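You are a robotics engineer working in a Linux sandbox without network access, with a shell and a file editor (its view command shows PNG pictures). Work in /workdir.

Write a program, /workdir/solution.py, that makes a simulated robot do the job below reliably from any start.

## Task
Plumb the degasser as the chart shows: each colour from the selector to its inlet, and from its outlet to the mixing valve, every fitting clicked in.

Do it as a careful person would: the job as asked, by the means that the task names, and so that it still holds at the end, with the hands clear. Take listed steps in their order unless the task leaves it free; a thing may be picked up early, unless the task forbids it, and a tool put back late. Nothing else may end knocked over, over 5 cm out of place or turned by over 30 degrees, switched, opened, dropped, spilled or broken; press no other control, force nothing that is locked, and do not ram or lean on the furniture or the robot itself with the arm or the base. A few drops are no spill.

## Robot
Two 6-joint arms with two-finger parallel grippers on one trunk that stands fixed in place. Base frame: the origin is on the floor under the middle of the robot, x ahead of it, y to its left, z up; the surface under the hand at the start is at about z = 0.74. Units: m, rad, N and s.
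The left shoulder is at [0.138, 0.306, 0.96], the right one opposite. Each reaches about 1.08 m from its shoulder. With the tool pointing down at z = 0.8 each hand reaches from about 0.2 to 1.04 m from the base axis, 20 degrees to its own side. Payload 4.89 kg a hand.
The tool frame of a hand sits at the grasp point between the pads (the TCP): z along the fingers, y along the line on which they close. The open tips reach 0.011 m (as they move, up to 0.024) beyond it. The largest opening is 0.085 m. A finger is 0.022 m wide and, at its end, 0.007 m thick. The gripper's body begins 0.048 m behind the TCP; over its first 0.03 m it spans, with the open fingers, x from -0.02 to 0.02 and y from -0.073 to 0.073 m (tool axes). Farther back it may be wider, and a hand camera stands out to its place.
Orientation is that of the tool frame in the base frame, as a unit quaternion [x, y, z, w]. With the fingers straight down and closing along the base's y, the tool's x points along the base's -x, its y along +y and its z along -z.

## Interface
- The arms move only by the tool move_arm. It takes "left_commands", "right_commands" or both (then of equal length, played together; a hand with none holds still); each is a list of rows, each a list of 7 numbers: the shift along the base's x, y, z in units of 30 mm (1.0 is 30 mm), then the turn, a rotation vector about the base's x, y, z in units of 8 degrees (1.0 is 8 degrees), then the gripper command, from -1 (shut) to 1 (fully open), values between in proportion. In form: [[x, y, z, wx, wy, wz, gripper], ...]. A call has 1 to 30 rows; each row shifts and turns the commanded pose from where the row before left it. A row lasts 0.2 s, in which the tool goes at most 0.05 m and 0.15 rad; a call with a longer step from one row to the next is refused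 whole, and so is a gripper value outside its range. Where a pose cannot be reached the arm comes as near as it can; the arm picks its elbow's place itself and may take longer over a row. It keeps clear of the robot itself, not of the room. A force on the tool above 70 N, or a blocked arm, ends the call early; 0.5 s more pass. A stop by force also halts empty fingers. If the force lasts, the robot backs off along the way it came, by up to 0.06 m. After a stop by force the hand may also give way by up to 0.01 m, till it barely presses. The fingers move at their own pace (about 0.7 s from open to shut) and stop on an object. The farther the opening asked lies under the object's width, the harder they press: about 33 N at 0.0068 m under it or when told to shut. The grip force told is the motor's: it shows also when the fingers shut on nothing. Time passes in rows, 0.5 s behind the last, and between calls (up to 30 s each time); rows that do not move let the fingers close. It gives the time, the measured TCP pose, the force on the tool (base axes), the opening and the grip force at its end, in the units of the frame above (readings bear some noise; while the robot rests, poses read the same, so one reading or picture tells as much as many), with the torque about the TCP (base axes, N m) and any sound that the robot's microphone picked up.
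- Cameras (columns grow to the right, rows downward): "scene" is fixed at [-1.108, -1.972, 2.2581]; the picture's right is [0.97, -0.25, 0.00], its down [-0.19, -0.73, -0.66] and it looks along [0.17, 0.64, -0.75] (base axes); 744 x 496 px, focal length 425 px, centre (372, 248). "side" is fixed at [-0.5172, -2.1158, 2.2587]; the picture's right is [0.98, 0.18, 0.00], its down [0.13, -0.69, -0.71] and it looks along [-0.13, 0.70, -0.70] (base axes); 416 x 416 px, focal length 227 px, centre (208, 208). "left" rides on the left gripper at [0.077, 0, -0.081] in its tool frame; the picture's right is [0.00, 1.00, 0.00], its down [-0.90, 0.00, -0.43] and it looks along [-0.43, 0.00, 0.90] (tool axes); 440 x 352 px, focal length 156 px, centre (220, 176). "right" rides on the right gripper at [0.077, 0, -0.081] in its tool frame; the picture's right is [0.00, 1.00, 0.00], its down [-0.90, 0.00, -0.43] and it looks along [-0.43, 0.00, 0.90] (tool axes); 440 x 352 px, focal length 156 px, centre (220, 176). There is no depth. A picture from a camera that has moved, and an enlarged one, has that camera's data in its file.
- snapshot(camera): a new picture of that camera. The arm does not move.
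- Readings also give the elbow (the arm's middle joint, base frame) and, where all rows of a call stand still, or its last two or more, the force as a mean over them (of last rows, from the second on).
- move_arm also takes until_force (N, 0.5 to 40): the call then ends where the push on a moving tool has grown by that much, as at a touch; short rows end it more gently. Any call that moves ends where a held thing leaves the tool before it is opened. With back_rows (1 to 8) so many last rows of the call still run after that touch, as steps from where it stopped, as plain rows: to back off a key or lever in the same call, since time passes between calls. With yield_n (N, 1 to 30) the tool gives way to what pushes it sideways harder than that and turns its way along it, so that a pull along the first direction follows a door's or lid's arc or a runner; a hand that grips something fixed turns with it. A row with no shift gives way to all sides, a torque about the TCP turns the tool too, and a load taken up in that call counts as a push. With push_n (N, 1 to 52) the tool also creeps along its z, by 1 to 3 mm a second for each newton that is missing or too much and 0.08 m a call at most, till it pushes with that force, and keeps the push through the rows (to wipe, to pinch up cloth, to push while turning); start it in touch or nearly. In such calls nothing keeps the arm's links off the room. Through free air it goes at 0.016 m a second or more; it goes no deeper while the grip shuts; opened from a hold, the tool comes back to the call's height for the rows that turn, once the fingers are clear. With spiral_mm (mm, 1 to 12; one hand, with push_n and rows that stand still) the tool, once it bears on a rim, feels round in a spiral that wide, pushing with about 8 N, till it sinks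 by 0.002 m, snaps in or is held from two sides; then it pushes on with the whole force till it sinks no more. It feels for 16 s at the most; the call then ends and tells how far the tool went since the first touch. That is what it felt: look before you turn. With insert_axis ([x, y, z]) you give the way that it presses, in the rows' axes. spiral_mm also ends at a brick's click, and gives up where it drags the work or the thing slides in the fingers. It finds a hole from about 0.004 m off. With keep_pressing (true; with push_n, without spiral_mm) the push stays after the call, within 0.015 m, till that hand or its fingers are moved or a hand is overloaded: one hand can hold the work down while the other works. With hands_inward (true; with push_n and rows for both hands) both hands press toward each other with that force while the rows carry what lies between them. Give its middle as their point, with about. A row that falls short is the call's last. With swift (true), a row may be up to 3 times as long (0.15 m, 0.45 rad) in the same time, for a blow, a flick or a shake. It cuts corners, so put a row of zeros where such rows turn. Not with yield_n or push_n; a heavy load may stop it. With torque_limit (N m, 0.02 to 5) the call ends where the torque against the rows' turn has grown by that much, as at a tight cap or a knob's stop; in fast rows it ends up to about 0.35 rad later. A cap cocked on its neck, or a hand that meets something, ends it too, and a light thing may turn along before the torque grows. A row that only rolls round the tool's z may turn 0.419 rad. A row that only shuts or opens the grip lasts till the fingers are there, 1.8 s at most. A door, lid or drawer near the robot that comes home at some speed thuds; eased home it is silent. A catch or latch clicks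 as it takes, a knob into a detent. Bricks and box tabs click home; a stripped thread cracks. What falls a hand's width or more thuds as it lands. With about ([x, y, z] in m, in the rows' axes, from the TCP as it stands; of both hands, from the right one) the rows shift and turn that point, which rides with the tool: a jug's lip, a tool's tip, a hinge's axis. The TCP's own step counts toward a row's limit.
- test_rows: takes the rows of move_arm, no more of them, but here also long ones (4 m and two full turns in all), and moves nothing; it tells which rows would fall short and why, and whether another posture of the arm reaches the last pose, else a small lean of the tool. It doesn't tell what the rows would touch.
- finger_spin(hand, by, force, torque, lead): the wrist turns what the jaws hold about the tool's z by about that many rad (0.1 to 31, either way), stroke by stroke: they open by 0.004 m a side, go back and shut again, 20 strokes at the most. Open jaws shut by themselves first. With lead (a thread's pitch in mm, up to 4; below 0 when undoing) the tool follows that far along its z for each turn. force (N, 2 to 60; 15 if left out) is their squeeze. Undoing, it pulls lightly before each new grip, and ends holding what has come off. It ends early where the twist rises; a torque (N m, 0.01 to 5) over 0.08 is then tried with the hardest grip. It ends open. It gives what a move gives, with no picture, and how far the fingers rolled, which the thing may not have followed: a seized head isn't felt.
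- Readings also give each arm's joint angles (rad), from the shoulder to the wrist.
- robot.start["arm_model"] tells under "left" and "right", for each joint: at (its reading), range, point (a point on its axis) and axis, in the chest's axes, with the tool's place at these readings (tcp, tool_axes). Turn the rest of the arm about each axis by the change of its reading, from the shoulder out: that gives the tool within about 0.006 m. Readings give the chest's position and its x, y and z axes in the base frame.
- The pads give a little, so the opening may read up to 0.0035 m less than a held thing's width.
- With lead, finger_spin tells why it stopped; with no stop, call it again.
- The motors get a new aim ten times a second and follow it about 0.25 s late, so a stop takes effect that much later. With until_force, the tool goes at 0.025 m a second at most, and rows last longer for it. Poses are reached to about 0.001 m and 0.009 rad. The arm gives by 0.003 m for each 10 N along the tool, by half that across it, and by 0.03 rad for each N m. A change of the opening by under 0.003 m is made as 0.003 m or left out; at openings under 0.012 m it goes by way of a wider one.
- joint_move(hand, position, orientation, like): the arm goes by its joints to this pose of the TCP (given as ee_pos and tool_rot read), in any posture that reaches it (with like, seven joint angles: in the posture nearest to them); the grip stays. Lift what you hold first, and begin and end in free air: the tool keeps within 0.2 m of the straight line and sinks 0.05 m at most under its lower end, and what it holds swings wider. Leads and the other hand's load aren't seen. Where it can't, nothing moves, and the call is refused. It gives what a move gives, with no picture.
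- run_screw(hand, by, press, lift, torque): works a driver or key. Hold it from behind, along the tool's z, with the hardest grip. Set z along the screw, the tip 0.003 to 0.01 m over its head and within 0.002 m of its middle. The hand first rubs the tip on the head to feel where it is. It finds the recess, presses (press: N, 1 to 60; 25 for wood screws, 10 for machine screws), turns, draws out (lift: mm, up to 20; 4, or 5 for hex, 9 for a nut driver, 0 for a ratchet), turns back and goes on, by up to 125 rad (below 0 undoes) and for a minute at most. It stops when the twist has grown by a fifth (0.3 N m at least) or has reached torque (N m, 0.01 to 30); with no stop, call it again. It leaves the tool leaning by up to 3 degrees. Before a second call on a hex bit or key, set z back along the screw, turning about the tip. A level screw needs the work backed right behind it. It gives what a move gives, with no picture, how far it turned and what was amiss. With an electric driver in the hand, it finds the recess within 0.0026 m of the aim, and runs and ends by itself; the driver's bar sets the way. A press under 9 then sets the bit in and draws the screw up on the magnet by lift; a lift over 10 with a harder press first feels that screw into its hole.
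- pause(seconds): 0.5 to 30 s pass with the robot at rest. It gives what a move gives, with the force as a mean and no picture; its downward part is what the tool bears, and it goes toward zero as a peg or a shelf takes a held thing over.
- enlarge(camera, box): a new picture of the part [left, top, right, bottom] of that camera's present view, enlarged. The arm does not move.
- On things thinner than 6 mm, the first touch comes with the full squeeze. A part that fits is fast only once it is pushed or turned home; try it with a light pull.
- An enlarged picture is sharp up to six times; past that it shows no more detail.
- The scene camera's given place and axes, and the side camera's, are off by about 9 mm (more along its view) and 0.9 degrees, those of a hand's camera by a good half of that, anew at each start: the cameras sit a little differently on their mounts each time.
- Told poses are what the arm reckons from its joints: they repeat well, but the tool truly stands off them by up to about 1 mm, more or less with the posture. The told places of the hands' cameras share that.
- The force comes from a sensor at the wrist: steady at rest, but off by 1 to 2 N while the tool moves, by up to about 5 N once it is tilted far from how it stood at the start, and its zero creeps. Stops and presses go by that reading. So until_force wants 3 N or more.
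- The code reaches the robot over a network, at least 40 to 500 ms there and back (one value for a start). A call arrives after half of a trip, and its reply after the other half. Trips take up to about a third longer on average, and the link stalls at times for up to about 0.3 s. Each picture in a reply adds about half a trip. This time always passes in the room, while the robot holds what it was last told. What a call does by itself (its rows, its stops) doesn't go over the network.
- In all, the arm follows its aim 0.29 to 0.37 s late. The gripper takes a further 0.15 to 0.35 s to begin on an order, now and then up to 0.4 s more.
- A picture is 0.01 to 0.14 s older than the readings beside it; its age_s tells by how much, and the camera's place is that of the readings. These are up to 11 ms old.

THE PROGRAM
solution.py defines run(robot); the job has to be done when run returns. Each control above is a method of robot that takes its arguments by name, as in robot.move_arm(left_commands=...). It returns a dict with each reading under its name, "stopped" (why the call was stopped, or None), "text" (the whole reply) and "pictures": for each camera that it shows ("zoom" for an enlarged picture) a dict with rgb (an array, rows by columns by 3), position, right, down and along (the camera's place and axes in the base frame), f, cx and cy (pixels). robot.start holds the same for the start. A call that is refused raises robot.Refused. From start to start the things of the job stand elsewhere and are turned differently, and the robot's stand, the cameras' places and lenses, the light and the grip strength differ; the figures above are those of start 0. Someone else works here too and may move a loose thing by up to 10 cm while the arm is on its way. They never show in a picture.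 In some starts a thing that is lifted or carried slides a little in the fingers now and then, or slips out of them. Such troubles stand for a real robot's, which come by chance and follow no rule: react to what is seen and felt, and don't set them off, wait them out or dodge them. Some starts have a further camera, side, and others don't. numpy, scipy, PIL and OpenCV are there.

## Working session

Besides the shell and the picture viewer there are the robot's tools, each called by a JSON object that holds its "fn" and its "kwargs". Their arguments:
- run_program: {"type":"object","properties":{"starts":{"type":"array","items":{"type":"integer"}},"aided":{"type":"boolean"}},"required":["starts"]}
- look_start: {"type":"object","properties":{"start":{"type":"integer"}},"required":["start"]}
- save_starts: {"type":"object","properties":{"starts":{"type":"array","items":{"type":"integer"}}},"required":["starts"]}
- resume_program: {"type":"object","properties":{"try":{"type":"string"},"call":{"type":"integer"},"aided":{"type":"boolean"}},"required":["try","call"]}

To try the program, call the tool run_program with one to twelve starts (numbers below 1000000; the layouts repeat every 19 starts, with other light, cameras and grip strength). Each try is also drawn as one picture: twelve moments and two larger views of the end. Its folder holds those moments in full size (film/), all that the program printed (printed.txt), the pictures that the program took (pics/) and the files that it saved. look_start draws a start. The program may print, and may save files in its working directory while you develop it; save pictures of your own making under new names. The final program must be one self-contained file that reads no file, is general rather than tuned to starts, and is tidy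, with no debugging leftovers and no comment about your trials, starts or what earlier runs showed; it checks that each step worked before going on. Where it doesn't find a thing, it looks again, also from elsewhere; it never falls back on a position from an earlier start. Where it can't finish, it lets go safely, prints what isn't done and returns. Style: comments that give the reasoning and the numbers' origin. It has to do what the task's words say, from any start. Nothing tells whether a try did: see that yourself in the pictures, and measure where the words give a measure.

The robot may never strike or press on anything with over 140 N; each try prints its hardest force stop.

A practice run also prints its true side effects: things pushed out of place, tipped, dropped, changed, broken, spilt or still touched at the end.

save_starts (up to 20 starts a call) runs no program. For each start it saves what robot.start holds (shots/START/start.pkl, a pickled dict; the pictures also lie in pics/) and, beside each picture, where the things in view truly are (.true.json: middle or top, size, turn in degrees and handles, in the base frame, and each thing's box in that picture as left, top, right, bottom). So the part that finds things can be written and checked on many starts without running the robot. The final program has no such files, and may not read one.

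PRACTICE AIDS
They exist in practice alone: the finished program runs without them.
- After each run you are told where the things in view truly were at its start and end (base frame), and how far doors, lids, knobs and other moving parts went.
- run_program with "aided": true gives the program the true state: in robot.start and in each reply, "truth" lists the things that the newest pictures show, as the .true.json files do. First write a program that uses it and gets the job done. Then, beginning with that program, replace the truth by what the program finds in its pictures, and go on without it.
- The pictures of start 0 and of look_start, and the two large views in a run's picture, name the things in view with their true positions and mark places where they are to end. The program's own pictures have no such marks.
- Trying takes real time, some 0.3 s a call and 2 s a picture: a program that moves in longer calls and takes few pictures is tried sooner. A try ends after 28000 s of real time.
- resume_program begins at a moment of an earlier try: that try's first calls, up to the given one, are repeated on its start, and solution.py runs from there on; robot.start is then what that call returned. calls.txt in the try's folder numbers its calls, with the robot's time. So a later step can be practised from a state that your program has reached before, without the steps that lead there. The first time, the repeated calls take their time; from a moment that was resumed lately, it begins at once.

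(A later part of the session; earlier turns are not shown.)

```bash
cd /workdir && ls && ls w && wc -l w/main.py w/dbg.py && sed -n 1,420p w/main.py
```

```text
__pycache__
pics
runs
shots
solution.py
start0
w
a.png
b.png
base.py
brief.py
c0_left.npy
c0_right.npy
cal1.py
col.py
d1.py
d2.py
d3.py
d4.py
d5.py
dbg.py
e1.py
geo.py
m1.png
m2.png
main.py
main_v1.py
mk.py
mont.py
off.py
p1.py
run_cal.py
sv.py
t1.py
t2.py
  904 w/main.py
   42 w/dbg.py
  946 total
from collections import Counter
from dataclasses import dataclass, replace
from itertools import product

import cv2
import numpy as np
from scipy import ndimage
from scipy.optimize import least_squares
from scipy.spatial.transform import Rotation

COLOURS = ("red", "yellow", "blue")
UP = np.array([0.0, 0.0, 1.0])

BENCH_Z = 0.74
PORT_RISE = 0.048
BODY_R, BODY_HALF = 0.007, 0.011
FITTING_HALF = 0.021
TUBE_R = 0.0016
TUBE_LENGTH = 0.42
FITTING_PARTS = (
    ((-BODY_HALF, 0.006), (-0.010, BODY_R), (0.010, BODY_R), (BODY_HALF, 0.006)),
    ((-FITTING_HALF, 0.003), (-BODY_HALF, 0.0045)),
    ((-0.046, TUBE_R), (-FITTING_HALF, TUBE_R)))
RING_INNER, RING_OUTER = 0.0065, 0.0115
PORT_SIDEWAYS = np.array([0.262, 0.226, 0.190, 0.095, 0.057, 0.019, -0.019, -0.057, -0.095, -0.190, -0.226, -0.262])
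PORT_BOX = np.array([0, 0, 0, 1, 1, 1, 1, 1, 1, 2, 2, 2])
PORT_COLOUR = np.array([0, 1, 2, 0, 0, 1, 1, 2, 2, 0, 1, 2])
CAMERA = np.array([0.077, 0.0, -0.081])
FULL_OPENING = 0.085
LINES = ((0, 3), (1, 5), (2, 7), (4, 9), (6, 10), (8, 11))
USUAL_ORDER = (5, 6, 0, 1, 3, 11, 10, 8, 7, 2, 4, 9)
BOX_HEIGHT = 0.10
WALL = 0.515
TILT = np.radians(15)
FINGERTIP = np.array([0.011, 0.007, 0.024])
GRIP_OPENING = 0.021


def heading(yaw, pitch=0.0):
    return np.array([np.cos(yaw) * np.cos(pitch), np.sin(yaw) * np.cos(pitch), np.sin(pitch)])


def tool_rotation(yaw=0.0, tilt=0.0, roll=0.0):
    return Rotation.from_euler("ZXY", [yaw, roll, np.pi - tilt])


def wrapped(angle):
    return (angle + np.pi) % (2 * np.pi) - np.pi


def turned(offsets, yaw):
    return offsets[..., :2] @ np.array([heading(yaw)[:2], heading(yaw + np.pi / 2)[:2]]).T


def segment_distance(points, start, end):
    share = np.clip((points - start) @ (end - start) / ((end - start) @ (end - start) + 1e-12), 0, 1)
    return np.linalg.norm(points - start - share[..., None] * (end - start), axis=-1)


# ---------------------------------------------------------------- pictures

def colour_maps(rgb, balance):
    r, g, b = cv2.split(cv2.GaussianBlur(rgb.astype(np.float32), (0, 0), 0.6) / np.float32(balance))
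    total = r + g + b + 12
    u, w = (r - g) / total, (g - b) / total
    red = (u - 0.48 * np.maximum(w, 0)) / 0.36
    return np.clip(np.dstack([red, w / 0.22, -w / 0.22]), 0, 1.2)


class View:
    def __init__(self, picture, balance):
        self.told_position = np.array(picture["position"], float)
        self.told_axes = np.array([picture["right"], picture["down"], picture["along"]], float).T
        self.position, self.axes = self.told_position, self.told_axes
        self.f, self.centre = picture["f"], np.array([picture["cx"], picture["cy"]]) - 0.5
        self.rgb = np.asarray(picture["rgb"])
        self.maps = colour_maps(self.rgb, balance)

    def correct(self, mount):
        self.position = self.told_position + self.told_axes @ mount[:3]
        self.axes = self.told_axes @ Rotation.from_rotvec(mount[3:]).as_matrix()
        return self

    def project(self, points):
        local = (points - self.position) @ self.axes
        return self.centre + self.f * local[..., :2] / np.maximum(local[..., 2:], 1e-3)

    def pixels_per_metre(self, point):
        return self.f / ((point - self.position) @ self.axes[:, 2])

    def sample(self, points, image=None):
        image = self.maps if image is None else image
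        uv = self.project(points).astype(np.float32)
        values = cv2.remap(image, uv[..., 0], uv[..., 1], cv2.INTER_LINEAR, borderMode=cv2.BORDER_REPLICATE)
        seen = np.all((uv > -0.5) & (uv < np.array(image.shape[1::-1]) - 0.5), axis=-1)
        return values * seen[..., None], seen


def plane_grid(origin, first_axis, first_range, second_axis, second_range):
    return origin + first_range[:, None, None] * first_axis + second_range[None, :, None] * second_axis


def bench_colour(picture):
    view = View(picture, (1, 1, 1))
    grid = plane_grid(UP * BENCH_Z, heading(0), np.arange(0.35, 0.52, 0.004), heading(np.pi / 2), np.arange(-0.3, 0.4, 0.004))
    rgb, seen = view.sample(grid, view.rgb.astype(np.float32))
    rgb = rgb[seen & (rgb.max(axis=-1) < 240)]
    return np.median(rgb / (rgb[:, 1:2] + 1), axis=0) if len(rgb) > 200 else None


# ---------------------------------------------------------------- ports

@dataclass
class Row:
    origin: np.ndarray
    yaw: float
    shifts: np.ndarray

    @property
    def inward(self):
        return heading(self.yaw)

    @property
    def leftward(self):
        return heading(self.yaw + np.pi / 2)

    @property
    def bench_z(self):
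        return self.origin[2] - PORT_RISE

    def port(self, k):
        inward, leftward = self.shifts[PORT_BOX[k]]
        return self.origin + inward * self.inward + (PORT_SIDEWAYS[k] + leftward) * self.leftward

    def point(self, inward, leftward, height):
        return self.origin + inward * self.inward + leftward * self.leftward + (height - PORT_RISE) * UP

    def local(self, point):
        offset = point - self.origin
        return np.stack([offset @ self.inward, offset @ self.leftward, offset[..., 2] + PORT_RISE], axis=-1)

    def seat(self, k):
        return Fitting(PORT_COLOUR[k], self.port(k) - BODY_HALF * self.inward, self.yaw, port=k)


def find_row(view):
    cell = 0.003
    xs, ys = np.arange(0.35, 1.0, cell), np.arange(-0.6, 0.8, cell)
    z = BENCH_Z + PORT_RISE
    maps, _ = view.sample(plane_grid(UP * z, heading(0), xs, heading(np.pi / 2), ys))
    maps = cv2.GaussianBlur(maps, (0, 0), 0.005 / cell)
    strongest = maps.max(axis=2)
    best_score, best_row = 0.1, None
    for yaw in np.radians(np.arange(-15, 15.1, 1.5)):
        across = heading(yaw + np.pi / 2)[:2] / cell

        def at(image, sideways):
            return np.roll(image, -np.round(sideways * across).astype(int), axis=(0, 1))
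        for scale in (0.97, 1.0, 1.03):
            score = sum(np.minimum(at(maps[..., c], s * scale), 0.5) for c, s in zip(PORT_COLOUR, PORT_SIDEWAYS)) / 12
            score -= sum(at(strongest, s) for s in (-0.31, -0.142, 0.142, 0.31)) / 8
            i, j = np.unravel_index(score.argmax(), score.shape)
            if score[i, j] > best_score:
                best_score, best_row = score[i, j], Row(np.array([xs[i], ys[j], z]), yaw, np.zeros((3, 2)))
    return best_row


def find_ring(view, row, k, reach):
    cell = 0.0005
    span = np.arange(-32, 33) * cell
    radius = np.hypot(*np.meshgrid(span, span))
    template = cv2.GaussianBlur(((radius > RING_INNER) & (radius < RING_OUTER)).astype(np.float32), (0, 0), 2)
    steps = int(reach / cell)
    span = np.arange(-32 - steps, 33 + steps) * cell
    maps, seen = view.sample(plane_grid(row.port(k), UP, span, row.leftward, span))
    match = cv2.matchTemplate(np.ascontiguousarray(maps[..., PORT_COLOUR[k]]), template, cv2.TM_CCOEFF_NORMED)
    i, j = np.unravel_index(match.argmax(), match.shape)
    if match[i, j] < 0.6 or not (0 < min(i, j) and max(i, j) < 2 * steps) or not seen[i:i + 65, j:j + 65].all():
        return None

    def peak(before, top, after):
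        return 0.5 * (after - before) / (2 * top - before - after + 1e-9)
    up, left = i + peak(*match[i - 1:i + 2, j]) - steps, j + peak(*match[i, j - 1:j + 2]) - steps
    return view.project(row.port(k) + cell * (up * UP + left * row.leftward))


def adjust(views, row, mount, reach):
    sightings = []
    for view in views:
        rings = {k: find_ring(view.correct(mount), row, k, reach) for k in range(12)}
        rings = {k: pixel for k, pixel in rings.items() if pixel is not None}
        if rings:
            sightings.append((view, list(rings), np.array(list(rings.values()))))

    def unpack(q):
        return Row(q[6:9], q[9], np.array([q[10:12], (0, 0), q[12:14]])), q[:6]

    def residuals(q):
        trial_row, trial_mount = unpack(q)
        ports = np.array([trial_row.port(k) for k in range(12)])
        errors = [(view.correct(trial_mount).project(ports[ks]) - pixels).ravel() / 0.3 for view, ks, pixels in sightings]
        return np.concatenate(errors + [q[:3] / 0.006, q[3:6] / 0.012, q[10:] / 0.005, [(q[8] - BENCH_Z - PORT_RISE) / 0.01]])
    found = least_squares(residuals, np.r_[mount, row.origin, row.yaw, row.shifts[0], row.shifts[2]], loss="soft_l1", x_scale=0.001)
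    counts = np.bincount(np.array([PORT_BOX[k] for _, ks, _ in sightings for k in ks], int), minlength=3)
    return *unpack(found.x), counts, 0.3 * float(np.median(np.abs(found.fun)))


# ---------------------------------------------------------------- fittings

@dataclass
class Fitting:
    colour: int
    centre: np.ndarray
    yaw: float
    pitch: float = 0.0
    quality: float = 1.0
    port: int = None

    @property
    def axis(self):
        return heading(self.yaw, self.pitch)

    @property
    def tail(self):
        return self.centre - FITTING_HALF * self.axis


def outline_distance(view, centre, axis, pixels):
    side = np.cross(UP, axis)
    side /= np.linalg.norm(side)
    angles = np.linspace(0, 2 * np.pi, 16, endpoint=False)[:, None]
    rim = np.cos(angles) * side + np.sin(angles) * np.cross(axis, side)
    nearest = np.inf
    for part in FITTING_PARTS:
        points = view.project(np.vstack([centre + s * axis + r * rim for s, r in part]))
        hull = points[cv2.convexHull(points.astype(np.float32), clockwise=False, returnPoints=False).ravel()]
        edges = np.roll(hull, -1, axis=0) - hull
        normals = edges[:, ::-1] * [1, -1] / (np.linalg.norm(edges, axis=1, keepdims=True) + 1e-9)
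        nearest = np.minimum(nearest, (pixels @ normals.T - np.sum(hull * normals, axis=1)).max(axis=1))
    return nearest / view.pixels_per_metre(centre)


def fit_outline(views, guess, spread):
    masks = []
    for view in views:
        reach = int(0.002 * view.pixels_per_metre(guess.centre)) + 1
        along = view.project(guess.centre) - view.project(guess.tail)
        across = np.round(reach * along[::-1] * [1, -1] / np.linalg.norm(along)).astype(int)
        bar = cv2.line(np.zeros((2 * reach + 1,) * 2, np.uint8), (reach - across).tolist(), (reach + across).tolist(), 1)
        own = cv2.morphologyEx(view.maps[..., guess.colour], cv2.MORPH_CLOSE, bar)
        hidden = np.delete(view.maps, guess.colour, axis=2).max(axis=2) > 0.45
        masks.append((np.clip((own - 0.25) / 0.4, 0, 1), hidden))
    prior = pose = np.r_[guess.centre, guess.yaw, guess.pitch]
    unit = np.array([0.001, 0.001, 0.001, 0.05, 0.05])
    for band, soft in ((0.009, 0.0008), (0.004, 0.0004), (0.002, 0.0002)):
        centre, axis = pose[:3], heading(*pose[3:])
        patches = []
        for view, (own, hidden) in zip(views, masks):
            step = max(1, int(soft * view.pixels_per_metre(centre)))
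            rows, cols = np.mgrid[0:own.shape[0]:step, 0:own.shape[1]:step]
            pixels = np.c_[cols.ravel(), rows.ravel()][~hidden[rows, cols].ravel()]
            middle, end = view.project(np.array([centre, centre - 0.032 * axis]))
            pixels = pixels[(pixels - end) @ (middle - end) > 0]
            pixels = pixels[np.abs(outline_distance(view, centre, axis, pixels)) < band]
            if len(pixels) < 50:
                return Fitting(guess.colour, guess.centre, guess.yaw, guess.pitch, 0.0)
            patches.append((view, pixels, own[pixels[:, 1], pixels[:, 0]]))
        weight = 0.03 * np.sqrt(sum(len(patch[1]) for patch in patches))

        def residuals(steps):
            q = pose + (steps - 1) * unit
            errors = [0.5 - 0.5 * np.tanh(outline_distance(view, q[:3], heading(*q[3:]), pixels) / (1.5 * soft)) - seen
                      for view, pixels, seen in patches]
            return np.concatenate(errors + [weight * (q - prior) / spread])
        found = least_squares(residuals, np.ones(5), diff_step=0.02, max_nfev=15, xtol=1e-3, ftol=1e-4)
        pose = pose + (found.x - 1) * unit
    return Fitting(guess.colour, pose[:3], pose[3], pose[4], 1 - 2 * float(np.mean(np.abs(found.fun[:-5]))))


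class Plan:
    """Colour maps of pictures laid flat on the plane of lying fittings, one cell per millimetre."""
    CELL = 0.001

    def __init__(self, views, row, inward_range, leftward_range):
        self.row = row
        self.corner = np.array([inward_range[0], leftward_range[0]])
        grid = plane_grid(row.point(0, 0, BODY_R), row.inward, np.arange(*inward_range, self.CELL),
                          row.leftward, np.arange(*leftward_range, self.CELL))
        samples = [view.sample(grid) for view in views]
        cover = sum(seen.astype(np.float32) for _, seen in samples)
        self.maps = sum(values for values, _ in samples) / np.maximum(cover, 1)[..., None]
        self.views, self.eye = views, views[0].position

    def cell(self, point):
        eye, point = self.row.local(self.eye), self.row.local(point)
        flat = eye + (point - eye) * (eye[2] - BODY_R) / (eye[2] - point[2])
        return (flat[:2] - self.corner) / self.CELL

    def point(self, cell):
        return self.row.point(*(self.corner + np.asarray(cell) * self.CELL), BODY_R)

    def fittings(self, colour):
        own = np.minimum(self.maps[..., colour], 0.8) / 0.8
        other = np.minimum(np.delete(self.maps, colour, axis=2).max(axis=2), 0.8) / 0.8
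        filled = np.minimum(own + 0.6 * other, 1)
        thick = cv2.GaussianBlur(own, (0, 0), 4)
        peaks = np.argwhere((thick > 0.5) & (thick == ndimage.maximum_filter(thick, 9)))
        along, across = (a.ravel() for a in np.mgrid[-31:18:2, -12:13:2])
        body = (np.abs(along) <= 10) & (np.abs(across) <= 6)
        tail = (along < -11) & (np.abs(across) <= np.where(along > -20, 2, 0))
        clear = np.where(np.abs(along) <= 13, np.abs(across) >= 10, (along > 0) | (np.abs(across) >= 7))
        turns = np.radians(np.arange(-180, 180, 5))[:, None, None]
        shifts = np.mgrid[-8:9:2, -8:9:2].reshape(2, 1, -1, 1)
        offsets = shifts + np.array([along * np.cos(turns) - across * np.sin(turns), along * np.sin(turns) + across * np.cos(turns)])
        found = []
        for peak in peaks[np.argsort(-thick[tuple(peaks.T)])][:30]:
            cells = np.round(offsets + peak.reshape(2, 1, 1, 1)).astype(int)
            cells = tuple(np.clip(c, 0, n - 1) for c, n in zip(cells, own.shape))
            inside, outside = filled[cells], own[cells]
            score = (0.7 * inside[..., body].mean(-1) + 0.3 * inside[..., tail].mean(-1)
                     - 0.6 * outside[..., clear & (along > 13)].mean(-1) - 0.8 * outside[..., clear & (along <= 13)].mean(-1))
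            turn, shift = np.unravel_index(score.argmax(), score.shape)
            centre = self.point(peak + shifts[:, 0, shift, 0])
            quality = score.max() - 0.2 * (self.row.local(centre)[0] < -0.31)
            found.append(Fitting(colour, centre, self.row.yaw + turns[turn, 0, 0], quality=quality))
        kept = []
        for fitting in sorted(found, key=lambda f: -f.quality):
            if fitting.quality > 0.45 and all(np.linalg.norm(fitting.centre - f.centre) > 0.012 for f in kept):
                kept.append(fitting)
        return kept

    def clutter(self, fitting):
        cells = np.argwhere(self.maps.max(axis=2) > 0.45)
        colours = self.maps[tuple(cells.T)].argmax(axis=1)
        offsets = (cells - self.cell(fitting.centre)) * self.CELL
        along, across = turned(offsets, fitting.yaw - self.row.yaw).T
        half_width = np.where(along > -0.016, 0.010, 0.007 + 0.25 * np.maximum(-0.025 - along, 0))
        own = (colours == fitting.colour) & (np.abs(across) < half_width) & (-0.11 < along) & (along < 0.016)
        nose = (colours < 2) & (np.abs(across) < 0.006) & (np.abs(along - 0.017) < 0.009)
        return offsets[~own & ~nose]

    def crowded(self, fitting):
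        along, across = turned(self.clutter(fitting), fitting.yaw - self.row.yaw).T
        return np.count_nonzero((-0.028 < along) & (along < 0.011) & (np.abs(across) < 0.019)) > 10

    def filled(self, k):
        grid = plane_grid(self.row.port(k), self.row.inward, np.arange(-0.026, -0.001, 0.002), self.row.leftward, np.arange(-0.005, 0.0051, 0.001))
        for view in self.views:
            maps, seen = view.sample(grid)
            if seen.all():
                note_fill(k, np.mean(np.sort(maps[..., PORT_COLOUR[k]], axis=1)[:, -5] > 0.45))
                return np.mean(np.sort(maps[..., PORT_COLOUR[k]], axis=1)[:, -5] > 0.45) > 0.8
        return None

    def trace(self, colour, start, ends):
        start, *ends = [(self.cell(f.tail), f.yaw - self.row.yaw) for f in (start, *ends)]
        own = self.maps[..., colour]
        ridge = cv2.GaussianBlur(own - cv2.morphologyEx(own, cv2.MORPH_OPEN, np.ones((25, 25), np.uint8)), (0, 0), 1)
        other = np.delete(self.maps, colour, axis=2).max(axis=2)
        miss = 1 - np.maximum(np.minimum(ridge / 0.55, 1), 0.5 * np.minimum(other / 0.55, 1))
        stride = 5
        bends = np.radians([-24, -16, -10, -6, -3, 0, 3, 6, 10, 16, 24])
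        first = np.mgrid[-3:4:1.5, -0.3:0.31:0.1].reshape(2, -1)
        angle = start[1] + np.pi + first[1]
        cell = start[0] + first[0][:, None] * heading(start[1] + np.pi / 2)[:2]
        bend, cost = np.zeros(len(angle)), np.zeros(len(angle))
        best = np.full(len(ends), np.inf)
        for step in range(1, int(1.25 * TUBE_LENGTH / self.CELL / stride)):
            parent = np.repeat(np.arange(len(angle)), len(bends))
            new_bend = np.tile(bends, len(angle))
            angle = angle[parent] + new_bend
            cell = cell[parent] + stride * np.c_[np.cos(angle), np.sin(angle)]
            cost = (cost[parent] + ndimage.map_coordinates(miss, cell.T, order=1, cval=0.7)
                    + 2 * new_bend ** 2 + 8 * (new_bend - bend[parent]) ** 2)
            order = np.argsort(cost)[:12000]
            state = np.round(np.c_[cell[order] / 1.5, angle[order] / 0.08]).astype(np.int64) @ [1 << 32, 1 << 16, 1]
            keep = order[np.sort(np.unique(state, return_index=True)[1])[:3000]]
            cell, angle, bend, cost = cell[keep], angle[keep], new_bend[keep], cost[keep]
            length = step * stride * self.CELL
            for n, (end_cell, end_yaw) in enumerate(ends):
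                gap = np.linalg.norm(cell - end_cell, axis=1)
                total = (cost / step * TUBE_LENGTH / self.CELL / stride + (gap / 4) ** 2 + (wrapped(angle - end_yaw) / 0.4) ** 2
                         + ((length - TUBE_LENGTH) / 0.015) ** 2)
                best[n] = min(best[n], total.min())
        return best


# ---------------------------------------------------------------- planning

@dataclass
class Step:
    fitting: Fitting
    port: int
    partner: Fitting


def pair_up(plan, ends, before):
    def moved(pair):
        return min((sum(min(np.linalg.norm(f.centre - g.centre), 0.04) for f, g in zip(pair, order))
                    for tube in before for order in (tube, tube[::-1])), default=0.08)

    def out_of_line(f, g):
        offset = g.centre - f.centre
        return min(((np.linalg.norm(offset) - 0.054) / 0.005) ** 2 + (offset @ f.axis / 0.008) ** 2 + (wrapped(f.yaw - g.yaw) / 0.1) ** 2, 20)
    options = [option for option in (((0, 1), (2, 3)), ((0, 2), (1, 3)), ((0, 3), (1, 2)))
               if all(ends[i].port is None or ends[j].port is None for i, j in option)]
    tubes = [[[ends[i], ends[j]] for i, j in option] for option in options]
    shifts = np.array([sum(map(moved, pairs)) for pairs in tubes])
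    if shifts.min() < 0.05 and np.sort(shifts)[1] > shifts.min() + 0.03:
        return tubes[shifts.argmin()]
    traced = np.array([plan.trace(end.colour, end, ends) for end in ends])
    costs = [sum(min(traced[i, j], traced[j, i], 80) + out_of_line(ends[i], ends[j]) for i, j in option) for option in options]
    note('pairing', ends[0].colour, np.round(costs), mm(shifts, 0))
    return tubes[np.argmin(costs + shifts / 0.002)]


def shadow(row, port, other_end, points):
    side = PORT_SIDEWAYS[port]
    knee, foot = np.array([-0.05, side]), np.array([-0.20, side + np.clip(0.4 * (other_end - side), -0.12, 0.12)])
    beside_fitting = (points[..., 0] > -0.075) & (np.abs(points[..., 1] - side) < 0.042)
```

```bash
cd /workdir && sed -n 420,904p w/main.py
```

```text
    beside_fitting = (points[..., 0] > -0.075) & (np.abs(points[..., 1] - side) < 0.042)
    return beside_fitting | (segment_distance(points, knee, foot) < 0.023)


def covered_by(row, step, points):
    mate = sum(next(line for line in LINES if step.port in line)) - step.port
    if step.partner.port is None:
        return shadow(row, step.port, row.local(step.partner.centre)[1], points)
    return shadow(row, step.port, PORT_SIDEWAYS[mate], points) | shadow(row, mate, PORT_SIDEWAYS[step.port], points)


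def in_the_way(row, step, steps):
    found = []
    for other in steps:
        place = row.local(other.fitting.centre)[:2]
        dragged = other.fitting is step.partner and abs(place[1] - PORT_SIDEWAYS[step.port]) > 0.28
        if other is not step and (place[0] > -0.095 if dragged else covered_by(row, step, place)):
            found.append(other)
    return found


def free_spot(plan, step, near, before=()):
    row, fitting = plan.row, step.fitting
    start, partner = row.local(near)[:2], row.local(step.partner.centre)[:2]
    yaw = np.clip(wrapped(fitting.yaw - row.yaw), -0.45, 0.45)
    clutter = plan.clutter(fitting) + row.local(fitting.centre)[:2]
    clutter = clutter[np.abs(clutter - start).max(axis=1) < 0.25]
    leftward = np.sign(PORT_SIDEWAYS[step.port] - PORT_SIDEWAYS[sum(next(line for line in LINES if step.port in line)) - step.port])

    def cost(spot):
        along, across = turned(clutter - spot, yaw).T
        beneath = np.count_nonzero((-0.036 < along) & (along < 0.026) & (np.abs(across) < 0.025))
        beneath += 2 * np.count_nonzero((-0.03 < along) & (along < 0.02) & (np.abs(across) < 0.02))
        swept = np.count_nonzero((segment_distance(clutter, start, spot) < 0.01) & (np.linalg.norm(clutter - start, axis=1) > 0.02))
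        return (np.linalg.norm(spot - start) / 0.05 + beneath / 120 + swept / 120
                + 5 * sum(covered_by(row, other, spot) for other in before)
                + 5 * (np.linalg.norm(spot - partner) > 0.33) + 2 * (leftward * (spot[1] - partner[1]) < 0.02))
    spots = np.array(list(product(np.arange(-0.25, -0.104, 0.0145), np.clip(start[1] + np.arange(-0.12, 0.121, 0.006), -0.38, 0.345))))
    return row.point(*min(spots, key=cost), BODY_R), row.yaw + yaw


def gripper_hull(opening):
    half = opening / 2
    levels = ((0.011, half + 0.007, 0.024), (0.0135, half + 0.028, -0.022), (0.0195, half + 0.015, -0.02), (0.02, 0.06, -0.04),
              (0.02, 0.07, -0.055), (0.02, 0.07, -0.07), (0.038, 0.06, -0.085), (0.038, 0.04, -0.11))
    points = [(sx * x, sy * y, z) for x, y, z in levels for sx in (-1, 1) for sy in (-1, 1)]
    return np.array(points + [CAMERA + (sx * 0.022, sy * 0.045, 0.015) for sx in (-1, 1) for sy in (-1, 1)])


def room_around(row, position, rotation, opening):
    inward, _, height = row.local(position + rotation.apply(gripper_hull(opening))).T
    wrist = row.local(position + rotation.apply([0, 0, -0.26]))[1] + 0.145
    return min(np.maximum(-inward, height - BOX_HEIGHT).min(), WALL - 0.01 - wrist)


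@dataclass
class Grasp:
    held: Fitting
    position: np.ndarray
    rotation: Rotation
    opening: float
    tool_yaw: float

    def pose(self, centre, yaw):
        turn = Rotation.from_rotvec((yaw - self.held.yaw) * UP)
        return centre + turn.apply(self.position - self.held.centre), turn * self.rotation

    def withdrawn(self, height):
        along = self.rotation.apply([0, 0, 1])
        return self.position + height * along / along[2], self.rotation


def make_grasp(row, fitting, tilt, corner_along, corner_height, askew=0.0, roll=0.0):
    yaw = fitting.yaw + askew
    tool_yaw = row.yaw + wrapped(yaw - row.yaw + np.pi * (abs(wrapped(fitting.yaw - row.yaw)) > np.radians(100)))
    rotation = tool_rotation(tool_yaw, tilt, roll)
    opening = GRIP_OPENING + 0.04 * abs(np.sin(askew))
    corner = rotation.apply(FINGERTIP * [1, 0, 1]) + abs(np.sin(roll)) * (opening / 2 + FINGERTIP[1]) * -UP
    axis_point = row.point(*row.local(fitting.centre)[:2], corner_height) + corner_along * heading(tool_yaw)
    position = axis_point - corner - np.tan(roll) * (BODY_R - corner_height - abs(np.sin(roll)) * (opening / 2 + FINGERTIP[1])) * heading(tool_yaw + np.pi / 2)
    return Grasp(replace(fitting, yaw=yaw), position, rotation, opening, tool_yaw)


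def firm_grasp(row, fitting):
    return make_grasp(row, fitting, TILT, -0.0137, 0.0008)


def light_grasp(row, fitting, tilt):
    choices = sorted(product((0, -20, 20, -40, 40), (8, 20, 30), (0, -10, 10, -20, 20)),
                     key=lambda c: abs(c[0]) / 15 + abs(c[1] - tilt) / 15 + abs(c[2]) / 8)
    grasps = [make_grasp(row, fitting, np.radians(lean), -0.011 + lean / 6000, 0.0008 if roll else 0.0037, np.radians(askew), np.radians(roll))
              for askew, lean, roll in choices]
    return max(grasps, key=lambda g: min(room_around(row, g.position, g.rotation, g.opening), 0.005))


def way_in(plan, grasp):
    row = plan.row
    clutter = plan.clutter(grasp.held)
    clutter = np.vstack([clutter, 0.85 * clutter])
    tips = (grasp.position + grasp.rotation.apply([0, 0, FINGERTIP[2]]) - grasp.held.centre) @ np.array([row.inward, row.leftward]).T

    def cost(offset):
        along, across = turned(clutter - tips - offset, grasp.tool_yaw - row.yaw).T
        shift = offset[0] * row.inward + offset[1] * row.leftward
        blocked = room_around(row, grasp.position + shift, grasp.rotation, 0) < 0.004
        return np.count_nonzero((-0.024 < along) & (along < 0.013) & (np.abs(across) < 0.011)) / 20 + np.linalg.norm(offset) / 0.015 + 20 * blocked
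    inward, leftward = min(np.mgrid[-0.036:0.0201:0.004, -0.036:0.0361:0.004].reshape(2, -1).T, key=cost)
    return inward * row.inward + leftward * row.leftward


# ---------------------------------------------------------------- the arm

class Setback(Exception):
    pass


class Unfinished(Exception):
    pass


class Arm:
    def __init__(self, robot, side):
        self.robot, self.side = robot, side
        self.reading = robot.start
        self.position, self.rotation = self.measured()
        self.opening = FULL_OPENING
        self.lag = np.zeros(3)
        self.heard = ""
        self.balance, self.mount = None, np.zeros(6)

    def read(self, name):
        return np.array(self.reading[f"{self.side}_{name}"], float)

    def measured(self):
        return self.read("ee_pos"), Rotation.from_quat(self.read("tool_rot"))

    def rows(self, poses, stride):
        rows, position, rotation = [], self.position, self.rotation
        for next_position, next_rotation in poses:
            shift, turn = next_position - position, (next_rotation * rotation.inv()).as_rotvec()
            count = int(np.ceil(max(np.linalg.norm(shift) / stride, np.linalg.norm(turn) / 0.14, 1)))
            rows += [[*(shift / count / 0.03), *(np.degrees(turn) / count / 8), 2 * self.opening / FULL_OPENING - 1]] * count
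            position, rotation = next_position, next_rotation
        return [[float(v) for v in row] for row in rows]

    def try_move(self, *poses, stride=0.04, rest=0, **options):
        rows = self.rows(poses + poses[-1:] * rest, stride)
        self.position, self.rotation = poses[-1]
        for first in range(0, len(rows), 30):
            self.reading = self.robot.move_arm(**{f"{self.side}_commands": rows[first:first + 30]}, **options)
            self.heard += str(self.reading.get("heard") or "")
            if self.reading["stopped"]:
                self.position, self.rotation = self.measured()
                return False
        return True

    def move(self, *poses, **options):
        if not self.try_move(*poses, **options):
            raise Setback(self.reading["stopped"])

    def shift(self, by, **options):
        return self.try_move((self.position + by, self.rotation), **options)

    def settle(self, position):
        for _ in range(3):
            error = position - self.measured()[0]
            if np.linalg.norm(error) < 0.0005:
                break
            self.shift(0.8 * np.clip(error, -0.003, 0.003), rest=1)
        note('  settled', mm(position - self.measured()[0]))

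    def grip(self, opening):
        self.opening = opening
        self.shift(np.zeros(3), rest=2)

    def picture(self, box=None):
        if box is None:
            return self.robot.snapshot(camera=self.side)["pictures"][self.side]
        return self.robot.enlarge(camera=self.side, box=[int(round(v)) for v in box])["pictures"]["zoom"]

    def look(self, box=None):
        return View(self.picture(box), self.balance).correct(self.mount)

    def look_at(self, point, size):
        view = View(self.robot.start["pictures"][self.side], (1, 1, 1))
        first = Rotation.from_quat(self.robot.start[f"{self.side}_tool_rot"])
        position, rotation = self.measured()
        view.told_position, view.told_axes = position + rotation.apply(CAMERA), (rotation * first.inv()).as_matrix() @ view.told_axes
        frame = np.array(view.rgb.shape[1::-1])
        half = frame / 2 * np.clip(view.correct(self.mount).pixels_per_metre(point) * size / frame[0], 1 / 6, 1)
        corner = np.clip(view.project(point) - half, 0, frame - 2 * half)
        return self.look((*corner, *(corner + 2 * half)))


def camera_pose(position, yaw, tilt):
    rotation = tool_rotation(yaw, tilt)
    return position - rotation.apply(CAMERA), rotation


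# ---------------------------------------------------------------- the job

class Job:
    def __init__(self, robot):
        self.arm, self.idle_arm = Arm(robot, "left"), Arm(robot, "right")
        self.row = None
        self.seated = set()
        self.tubes = {}
        self.tries = Counter()
        self.grasp = None

    def park(self):
        arm = self.idle_arm
        arm.move((np.array([0.40, -0.60, 1.10]), tool_rotation()))

    def find_ports(self):
        arm = self.arm
        for x, y in ((0.33, 0.13), (0.42, 0.05), (0.30, 0.25), (0.45, -0.10)):
            arm.move(camera_pose(np.array([x, y, 1.08]), 0.0, np.radians(20)))
            picture = arm.picture()
            arm.balance = bench_colour(picture)
            if arm.balance is None:
                continue
            row, mount, views = find_row(View(picture, arm.balance)), np.zeros(6), []
            if row is None:
                continue
            for sideways, yaw, tilt, slope, distance in ((0.17, 25, 25, 45, 0.24), (0, 35, 25, 45, 0.22), (0, 0, 5, 55, 0.22), (0, 0, 50, 35, 0.20),
                                                         (0, -35, 25, 45, 0.22), (-0.17, -10, 25, 45, 0.24)):
                yaw = row.yaw + np.radians(yaw)
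                target = row.point(0, sideways, PORT_RISE)
                arm.move(camera_pose(target - distance * heading(yaw, -np.radians(slope)), yaw, np.radians(tilt)))
                views.append(arm.look((110, 50, 330, 226)))
                row, mount, counts, error = adjust(views, row, mount, 0.014)
            row, mount, counts, error = adjust(views, row, mount, 0.003)
            if counts.min() >= 3 and error < 0.3:
                self.row, arm.mount = row, mount
                return
        raise Unfinished("the ports were not found")

    def survey(self, sideways=0.0, back=0.23):
        arm, row = self.arm, self.row
        arm.move(camera_pose(row.point(-back, sideways, 0.42), row.yaw, 0.0))
        views = [arm.look((0, 8, 250, 208)), arm.look((190, 8, 440, 208))]
        plan = Plan(views, row, (-0.40, -0.003), (-0.50, 0.50))
        self.seated = {k for k in range(12) if (k in self.seated if plan.filled(k) is None else plan.filled(k))}
        return plan

    def open_steps(self, plan):
        row, steps = self.row, []

        def leftward(fitting):
            return row.local(fitting.centre)[1]
        for colour in range(3):
            lines = [line for line in LINES if PORT_COLOUR[line[0]] == colour and not self.seated.issuperset(line)]
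            ends = [row.seat(k) for line in lines for k in line if k in self.seated]
            ends += plan.fittings(colour)[:2 * len(lines) - len(ends)] if lines else []
            if not lines or len(ends) < 2 * len(lines):
                continue
            tubes = pair_up(plan, ends, self.tubes.get(colour, ())) if len(lines) == 2 else [ends]
            tubes.sort(key=lambda tube: -sum(map(leftward, tube)))
            if any(end.port not in (None, *line) for tube, line in zip(tubes, lines) for end in tube):
                tubes.reverse()
            for tube, line in zip(tubes, lines):
                tube.sort(key=lambda end: -leftward(end))
                if any(end.port not in (None, k) for end, k in zip(tube, line)):
                    tube.reverse()
                steps += [Step(tube[n], line[n], tube[1 - n]) for n in (0, 1) if tube[n].port is None]
            self.tubes[colour] = tubes
        return steps

    def difficulty(self, plan, step, steps):
        row = self.row
        start, goal, partner = row.local(step.fitting.centre)[1], PORT_SIDEWAYS[step.port], row.local(step.partner.centre)[1]
        crosses = step.partner.port is None and (start - partner) * (goal - partner) < 0
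        return (0.05 * USUAL_ORDER.index(step.port) + 3 * (step.port in USUAL_ORDER[8:]) + 4 * crosses
                + len(in_the_way(row, step, steps)) + 0.8 * plan.crowded(step.fitting) + 0.3 * self.tries[step.port])

    def remember(self, step, fitting):
        for tube in self.tubes[fitting.colour]:
            tube[:] = [fitting if end is step.fitting else end for end in tube]

    def find_again(self, view, fitting):
        inward, leftward, _ = self.row.local(fitting.centre)
        plan = Plan([view], self.row, (inward - 0.075, min(inward + 0.075, -0.003)), (leftward - 0.075, leftward + 0.075))
        near = [f for f in plan.fittings(fitting.colour) if np.linalg.norm(f.centre - fitting.centre) < 0.012]
        if not near:
            raise Setback("the fitting has been moved")
        return plan, near[0]

    def pick(self, fitting, for_port):
        arm, row = self.arm, self.row
        inward, leftward, _ = row.local(fitting.centre)
        arm.opening = GRIP_OPENING
        arm.move(camera_pose(row.point(inward, min(leftward, 0.34), 0.24), row.yaw, 0.0), rest=1)
        above = arm.look_at(fitting.centre, 0.16)
        plan, fitting = self.find_again(above, fitting)
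        fitting = fit_outline([above], fitting, np.array([0.005, 0.005, 0.0005, 0.2, 0.02]))
        crowded = plan.crowded(fitting)
        beside_seated = inward > -0.07 and any(abs(PORT_SIDEWAYS[k] - leftward) < 0.04 for k in self.seated)
        grasp = firm_grasp(row, fitting)
        firm = (for_port and not crowded and not beside_seated and abs(wrapped(grasp.tool_yaw - fitting.yaw)) < 1
                and room_around(row, grasp.position, grasp.rotation, grasp.opening) > 0.004)
        note('above', mm(row.local(fitting.centre)), deg(fitting.yaw), round(fitting.quality, 2), 'crowded' * bool(crowded), 'beside' * bool(beside_seated), 'firm' if firm else 'light')

        def grasp_for(fitting):
            return firm_grasp(row, fitting) if firm else light_grasp(row, fitting, 30 if beside_seated else 8)
        grasp = grasp_for(fitting)
        arm.move(grasp.withdrawn(0.125), grasp.withdrawn(0.06), rest=1)
        slanted = arm.look_at(fitting.centre, 0.11)
        self.find_again(slanted, fitting)
        fitting = fit_outline([above, slanted], fitting, np.array([0.005, 0.005, 0.002, 0.2, 0.1]))
        note('lying', mm(row.local(fitting.centre)), deg(fitting.yaw), deg(fitting.pitch), round(fitting.quality, 2), truth(arm.robot, fitting.centre, row))
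        fitting = replace(fitting, centre=row.point(*row.local(fitting.centre)[:2], BODY_R), pitch=0.0)
        grasp = grasp_for(fitting)
        low, rotation = grasp.withdrawn(0.012)
        aside = way_in(plan, grasp) if crowded else np.zeros(3)
        if np.linalg.norm(aside) > 0.003:
            note('way in', mm(aside))
            arm.opening = 0.0
            arm.move((grasp.withdrawn(0.06)[0] + aside, rotation), stride=0.01, rest=2)
            arm.move((low + aside, rotation), (low, rotation), stride=0.005, until_force=5)
            arm.grip(grasp.opening)
        else:
            arm.opening = grasp.opening
            arm.move((low, rotation), stride=0.005, until_force=5, rest=1)
        arm.settle(low)
        if not arm.shift(grasp.position - low, stride=0.003, until_force=4, rest=1):
            note('touch', mm(arm.position - grasp.position), arm.read('ft_force'))
            arm.shift(0.0005 * UP)
        arm.grip(0)
        position, rotation = arm.measured()
        note('grip', mm(arm.read('grip_width')), arm.read('grip_force'), arm.read('mean force'), mm(position - grasp.position))
        if arm.read("grip_width") < 0.009:
            raise Setback("the fingers shut on nothing")
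        sideways = rotation.apply([0, 1, 0])
        centre = fitting.centre + sideways * ((position - fitting.centre) @ sideways)
        self.grasp = replace(grasp, held=replace(grasp.held, centre=centre), position=position)
        return firm and (position - grasp.position)[2] < 0.002 and abs(arm.read("grip_width") - 0.0138) < 0.0008

    def in_hand(self):
        arm, grasp = self.arm, self.grasp
        position, rotation = arm.measured()
        turn = rotation * grasp.rotation.inv()
        centre, axis = position + turn.apply(grasp.held.centre - grasp.position), turn.apply(grasp.held.axis)
        grid = plane_grid(centre, axis, np.arange(-0.032, 0.012, 0.00025), np.cross(UP, axis), np.arange(-0.0065, 0.0066, 0.0005))
        maps, _ = arm.look_at(centre, 0.06).sample(grid)
        colour = grasp.held.colour
        note('hand', round(float(np.mean(maps[48:, :, colour] > 0.4)), 2), round(float(np.mean(np.delete(maps, colour, axis=2)[48:].max(axis=2) > 0.5)), 2),
             truth(arm.robot, centre, self.row, Fitting(0, centre, np.arctan2(axis[1], axis[0]))))
        if np.mean(maps[48:, :, colour] > 0.4) < 0.4 or np.mean(np.delete(maps, colour, axis=2)[48:].max(axis=2) > 0.5) > 0.08:
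            raise Setback("the fingers hold something else")
        return np.clip((maps[:112, :, colour] - 0.2) / 0.35, 0, 1)

    def set_down(self, centre, yaw, height):
        arm, grasp, row = self.arm, self.grasp, self.row
        turn = wrapped(yaw - grasp.held.yaw)
        turn = np.clip(grasp.tool_yaw - row.yaw + turn, -1.9, 1.9) - (grasp.tool_yaw - row.yaw)
        position, rotation = grasp.pose(centre, grasp.held.yaw + turn)
        note('set down', mm(row.local(centre), 0), deg(grasp.held.yaw + turn))
        lifted = arm.position + max(position[2] + height - arm.position[2], 0) * UP
        over = position + (lifted[2] - position[2]) * UP
        arm.try_move((lifted, arm.rotation), (over, rotation), stride=0.005, until_force=5)
        arm.shift((position[2] + 0.001 - arm.position[2]) * UP, stride=0.005, until_force=4, rest=1)
        self.let_go()
        return replace(grasp.held, centre=centre, yaw=grasp.held.yaw + turn)

    def let_go(self):
        arm = self.arm
        self.grasp = None
        arm.grip(max(arm.opening, GRIP_OPENING, arm.read("grip_width") + 0.005 * (arm.opening == 0)))
        rise = self.row.bench_z + 0.16 - arm.position[2]
        if rise > 0:
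            along = arm.rotation.apply([0, 0, 1])
            arm.shift(0.4 * rise * along / along[2], stride=0.01)
            arm.shift(0.6 * rise * along / along[2])

    def insert(self, port):
        arm, row, grasp = self.arm, self.row, self.grasp
        seat = row.seat(port).centre

        def pose(short, rise=0.0):
            return grasp.pose(seat - short * row.inward + rise * UP, row.yaw)

        def short_by():
            return (pose(0)[0] - arm.measured()[0]) @ row.inward
        as_taken = self.in_hand()
        inward, leftward, _ = row.local(grasp.held.centre)
        lifted = grasp.pose(row.point(min(inward, -0.06), leftward, 0.072), grasp.held.yaw)
        arm.move(lifted, pose(0.06, 0.024), pose(0.032, 0.024), pose(0.028), stride=0.005, until_force=5, rest=1)
        now = self.in_hand()
        slid = (np.argmin([np.mean((now[n:n + 80] - as_taken[16:96]) ** 2) for n in range(33)]) - 16) * 0.00025
        note('slid', mm(slid))
        if abs(slid) > 0.0016:
            raise Setback("the fitting has slid in the fingers")
        arm.move(pose(0.014), stride=0.005, rest=1)
        arm.settle(pose(0.014)[0])
        arm.shift(np.zeros(3), rest=2)
        ready, unloaded = arm.position, arm.read("mean force")

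        def load():
            return arm.read("mean force") - unloaded

        def sideways_relief():
            force = load() - (load() @ row.inward) * row.inward
            return np.clip(force / 6000, -0.001, 0.001)
        for left, up in ((0, 0), (0, 2), (0, -2), (2, 0), (-2, 0), (0, 4)):
            start = ready + 0.001 * (left * row.leftward + up * UP)
            arm.move((start, arm.rotation), stride=0.004)
            arm.shift(0.0095 * row.inward, stride=0.0015, until_force=7, rest=2)
            note('probe', left, up, mm(short_by()), arm.read('ft_force'), bool(arm.reading['stopped']))
            if short_by() < 0.0074:
                break
            arm.move((start, arm.rotation), stride=0.004)
        else:
            raise Setback("the nose did not find the port")
        arm.heard = ""
        arm.move((arm.position + 0.002 * row.inward, arm.rotation), stride=0.001, rest=2)
        for _ in range(8):
            note('push', mm(short_by()), load().round(1), arm.heard, mm(arm.read('grip_width')))
            if "snap" in arm.heard or -load() @ row.inward > 28 or short_by() < -0.003:
                break
            arm.move((arm.position + 0.002 * row.inward + sideways_relief(), arm.rotation), stride=0.001, rest=2)
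        clicked = "snap" in arm.heard
        for _ in range(3):
            if np.linalg.norm(load()) < 2:
                break
            arm.move((arm.position + (load() @ row.inward) / 3600 * row.inward + sideways_relief(), arm.rotation), stride=0.002, rest=2)
            note('eased', mm(short_by()), load().round(1))
        if not clicked:
            raise Setback("the fitting did not click")
        self.let_go()

    def recover(self, plan, step):
        arm, row = self.arm, self.row
        if self.grasp is not None and arm.read("grip_width") > 0.009:
            position, rotation = arm.measured()
            centre = position + (rotation * self.grasp.rotation.inv()).apply(self.grasp.held.centre - self.grasp.position)
            inward, _, height = row.local(centre)
            if height > 0.03 and inward > -0.03:
                arm.shift(-(0.03 + inward) * row.inward, stride=0.002, until_force=12)
                arm.shift((0.072 - height) * UP - 0.02 * row.inward, stride=0.01)
            self.remember(step, self.set_down(*free_spot(plan, step, centre), 0.008))
        else:
            self.let_go()

    def work_on(self, plan, step, blocked=None):
        note('==', 'port' if blocked is None else 'aside', step.port, 'call', len(self.arm.robot.log), 'seated', sorted(self.seated), '' if blocked is None else blocked.port)
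        try:
            if self.pick(step.fitting, for_port=blocked is None):
                self.insert(step.port)
                self.seated.add(step.port)
                self.remember(step, self.row.seat(step.port))
            else:
                spot = free_spot(plan, step, self.grasp.held.centre, [] if blocked is None else [blocked])
                self.remember(step, self.set_down(*spot, 0.008))
        except Setback as setback:
            note('SETBACK', str(setback)[:90])
            self.recover(plan, step)

    def plumb(self):
        viewpoints = ((0.0, 0.23), (0.15, 0.18), (-0.15, 0.18), (0.0, 0.12), (0.0, 0.30))
        in_vain = 0
        while sum(self.tries.values()) < 60 and in_vain < len(viewpoints):
            plan = self.survey(*viewpoints[in_vain])
            if len(self.seated) == 12:
                return
            steps = self.open_steps(plan)
            if not steps:
                note('NO STEPS', sorted(self.seated))
                in_vain += 1
                continue
            in_vain = 0
            step = min(steps, key=lambda s: self.difficulty(plan, s, steps))
            self.tries[step.port] += 1
            obstacles = in_the_way(self.row, step, steps)
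            if obstacles and self.tries[step.port] <= 4:
                self.work_on(plan, obstacles[0], step)
            else:
                self.work_on(plan, step)
        raise Unfinished(f"open ports {sorted(set(range(12)) - self.seated)}")

    def run(self):
        self.park()
        self.find_ports()
        keep_calibration(self)
        self.plumb()
```

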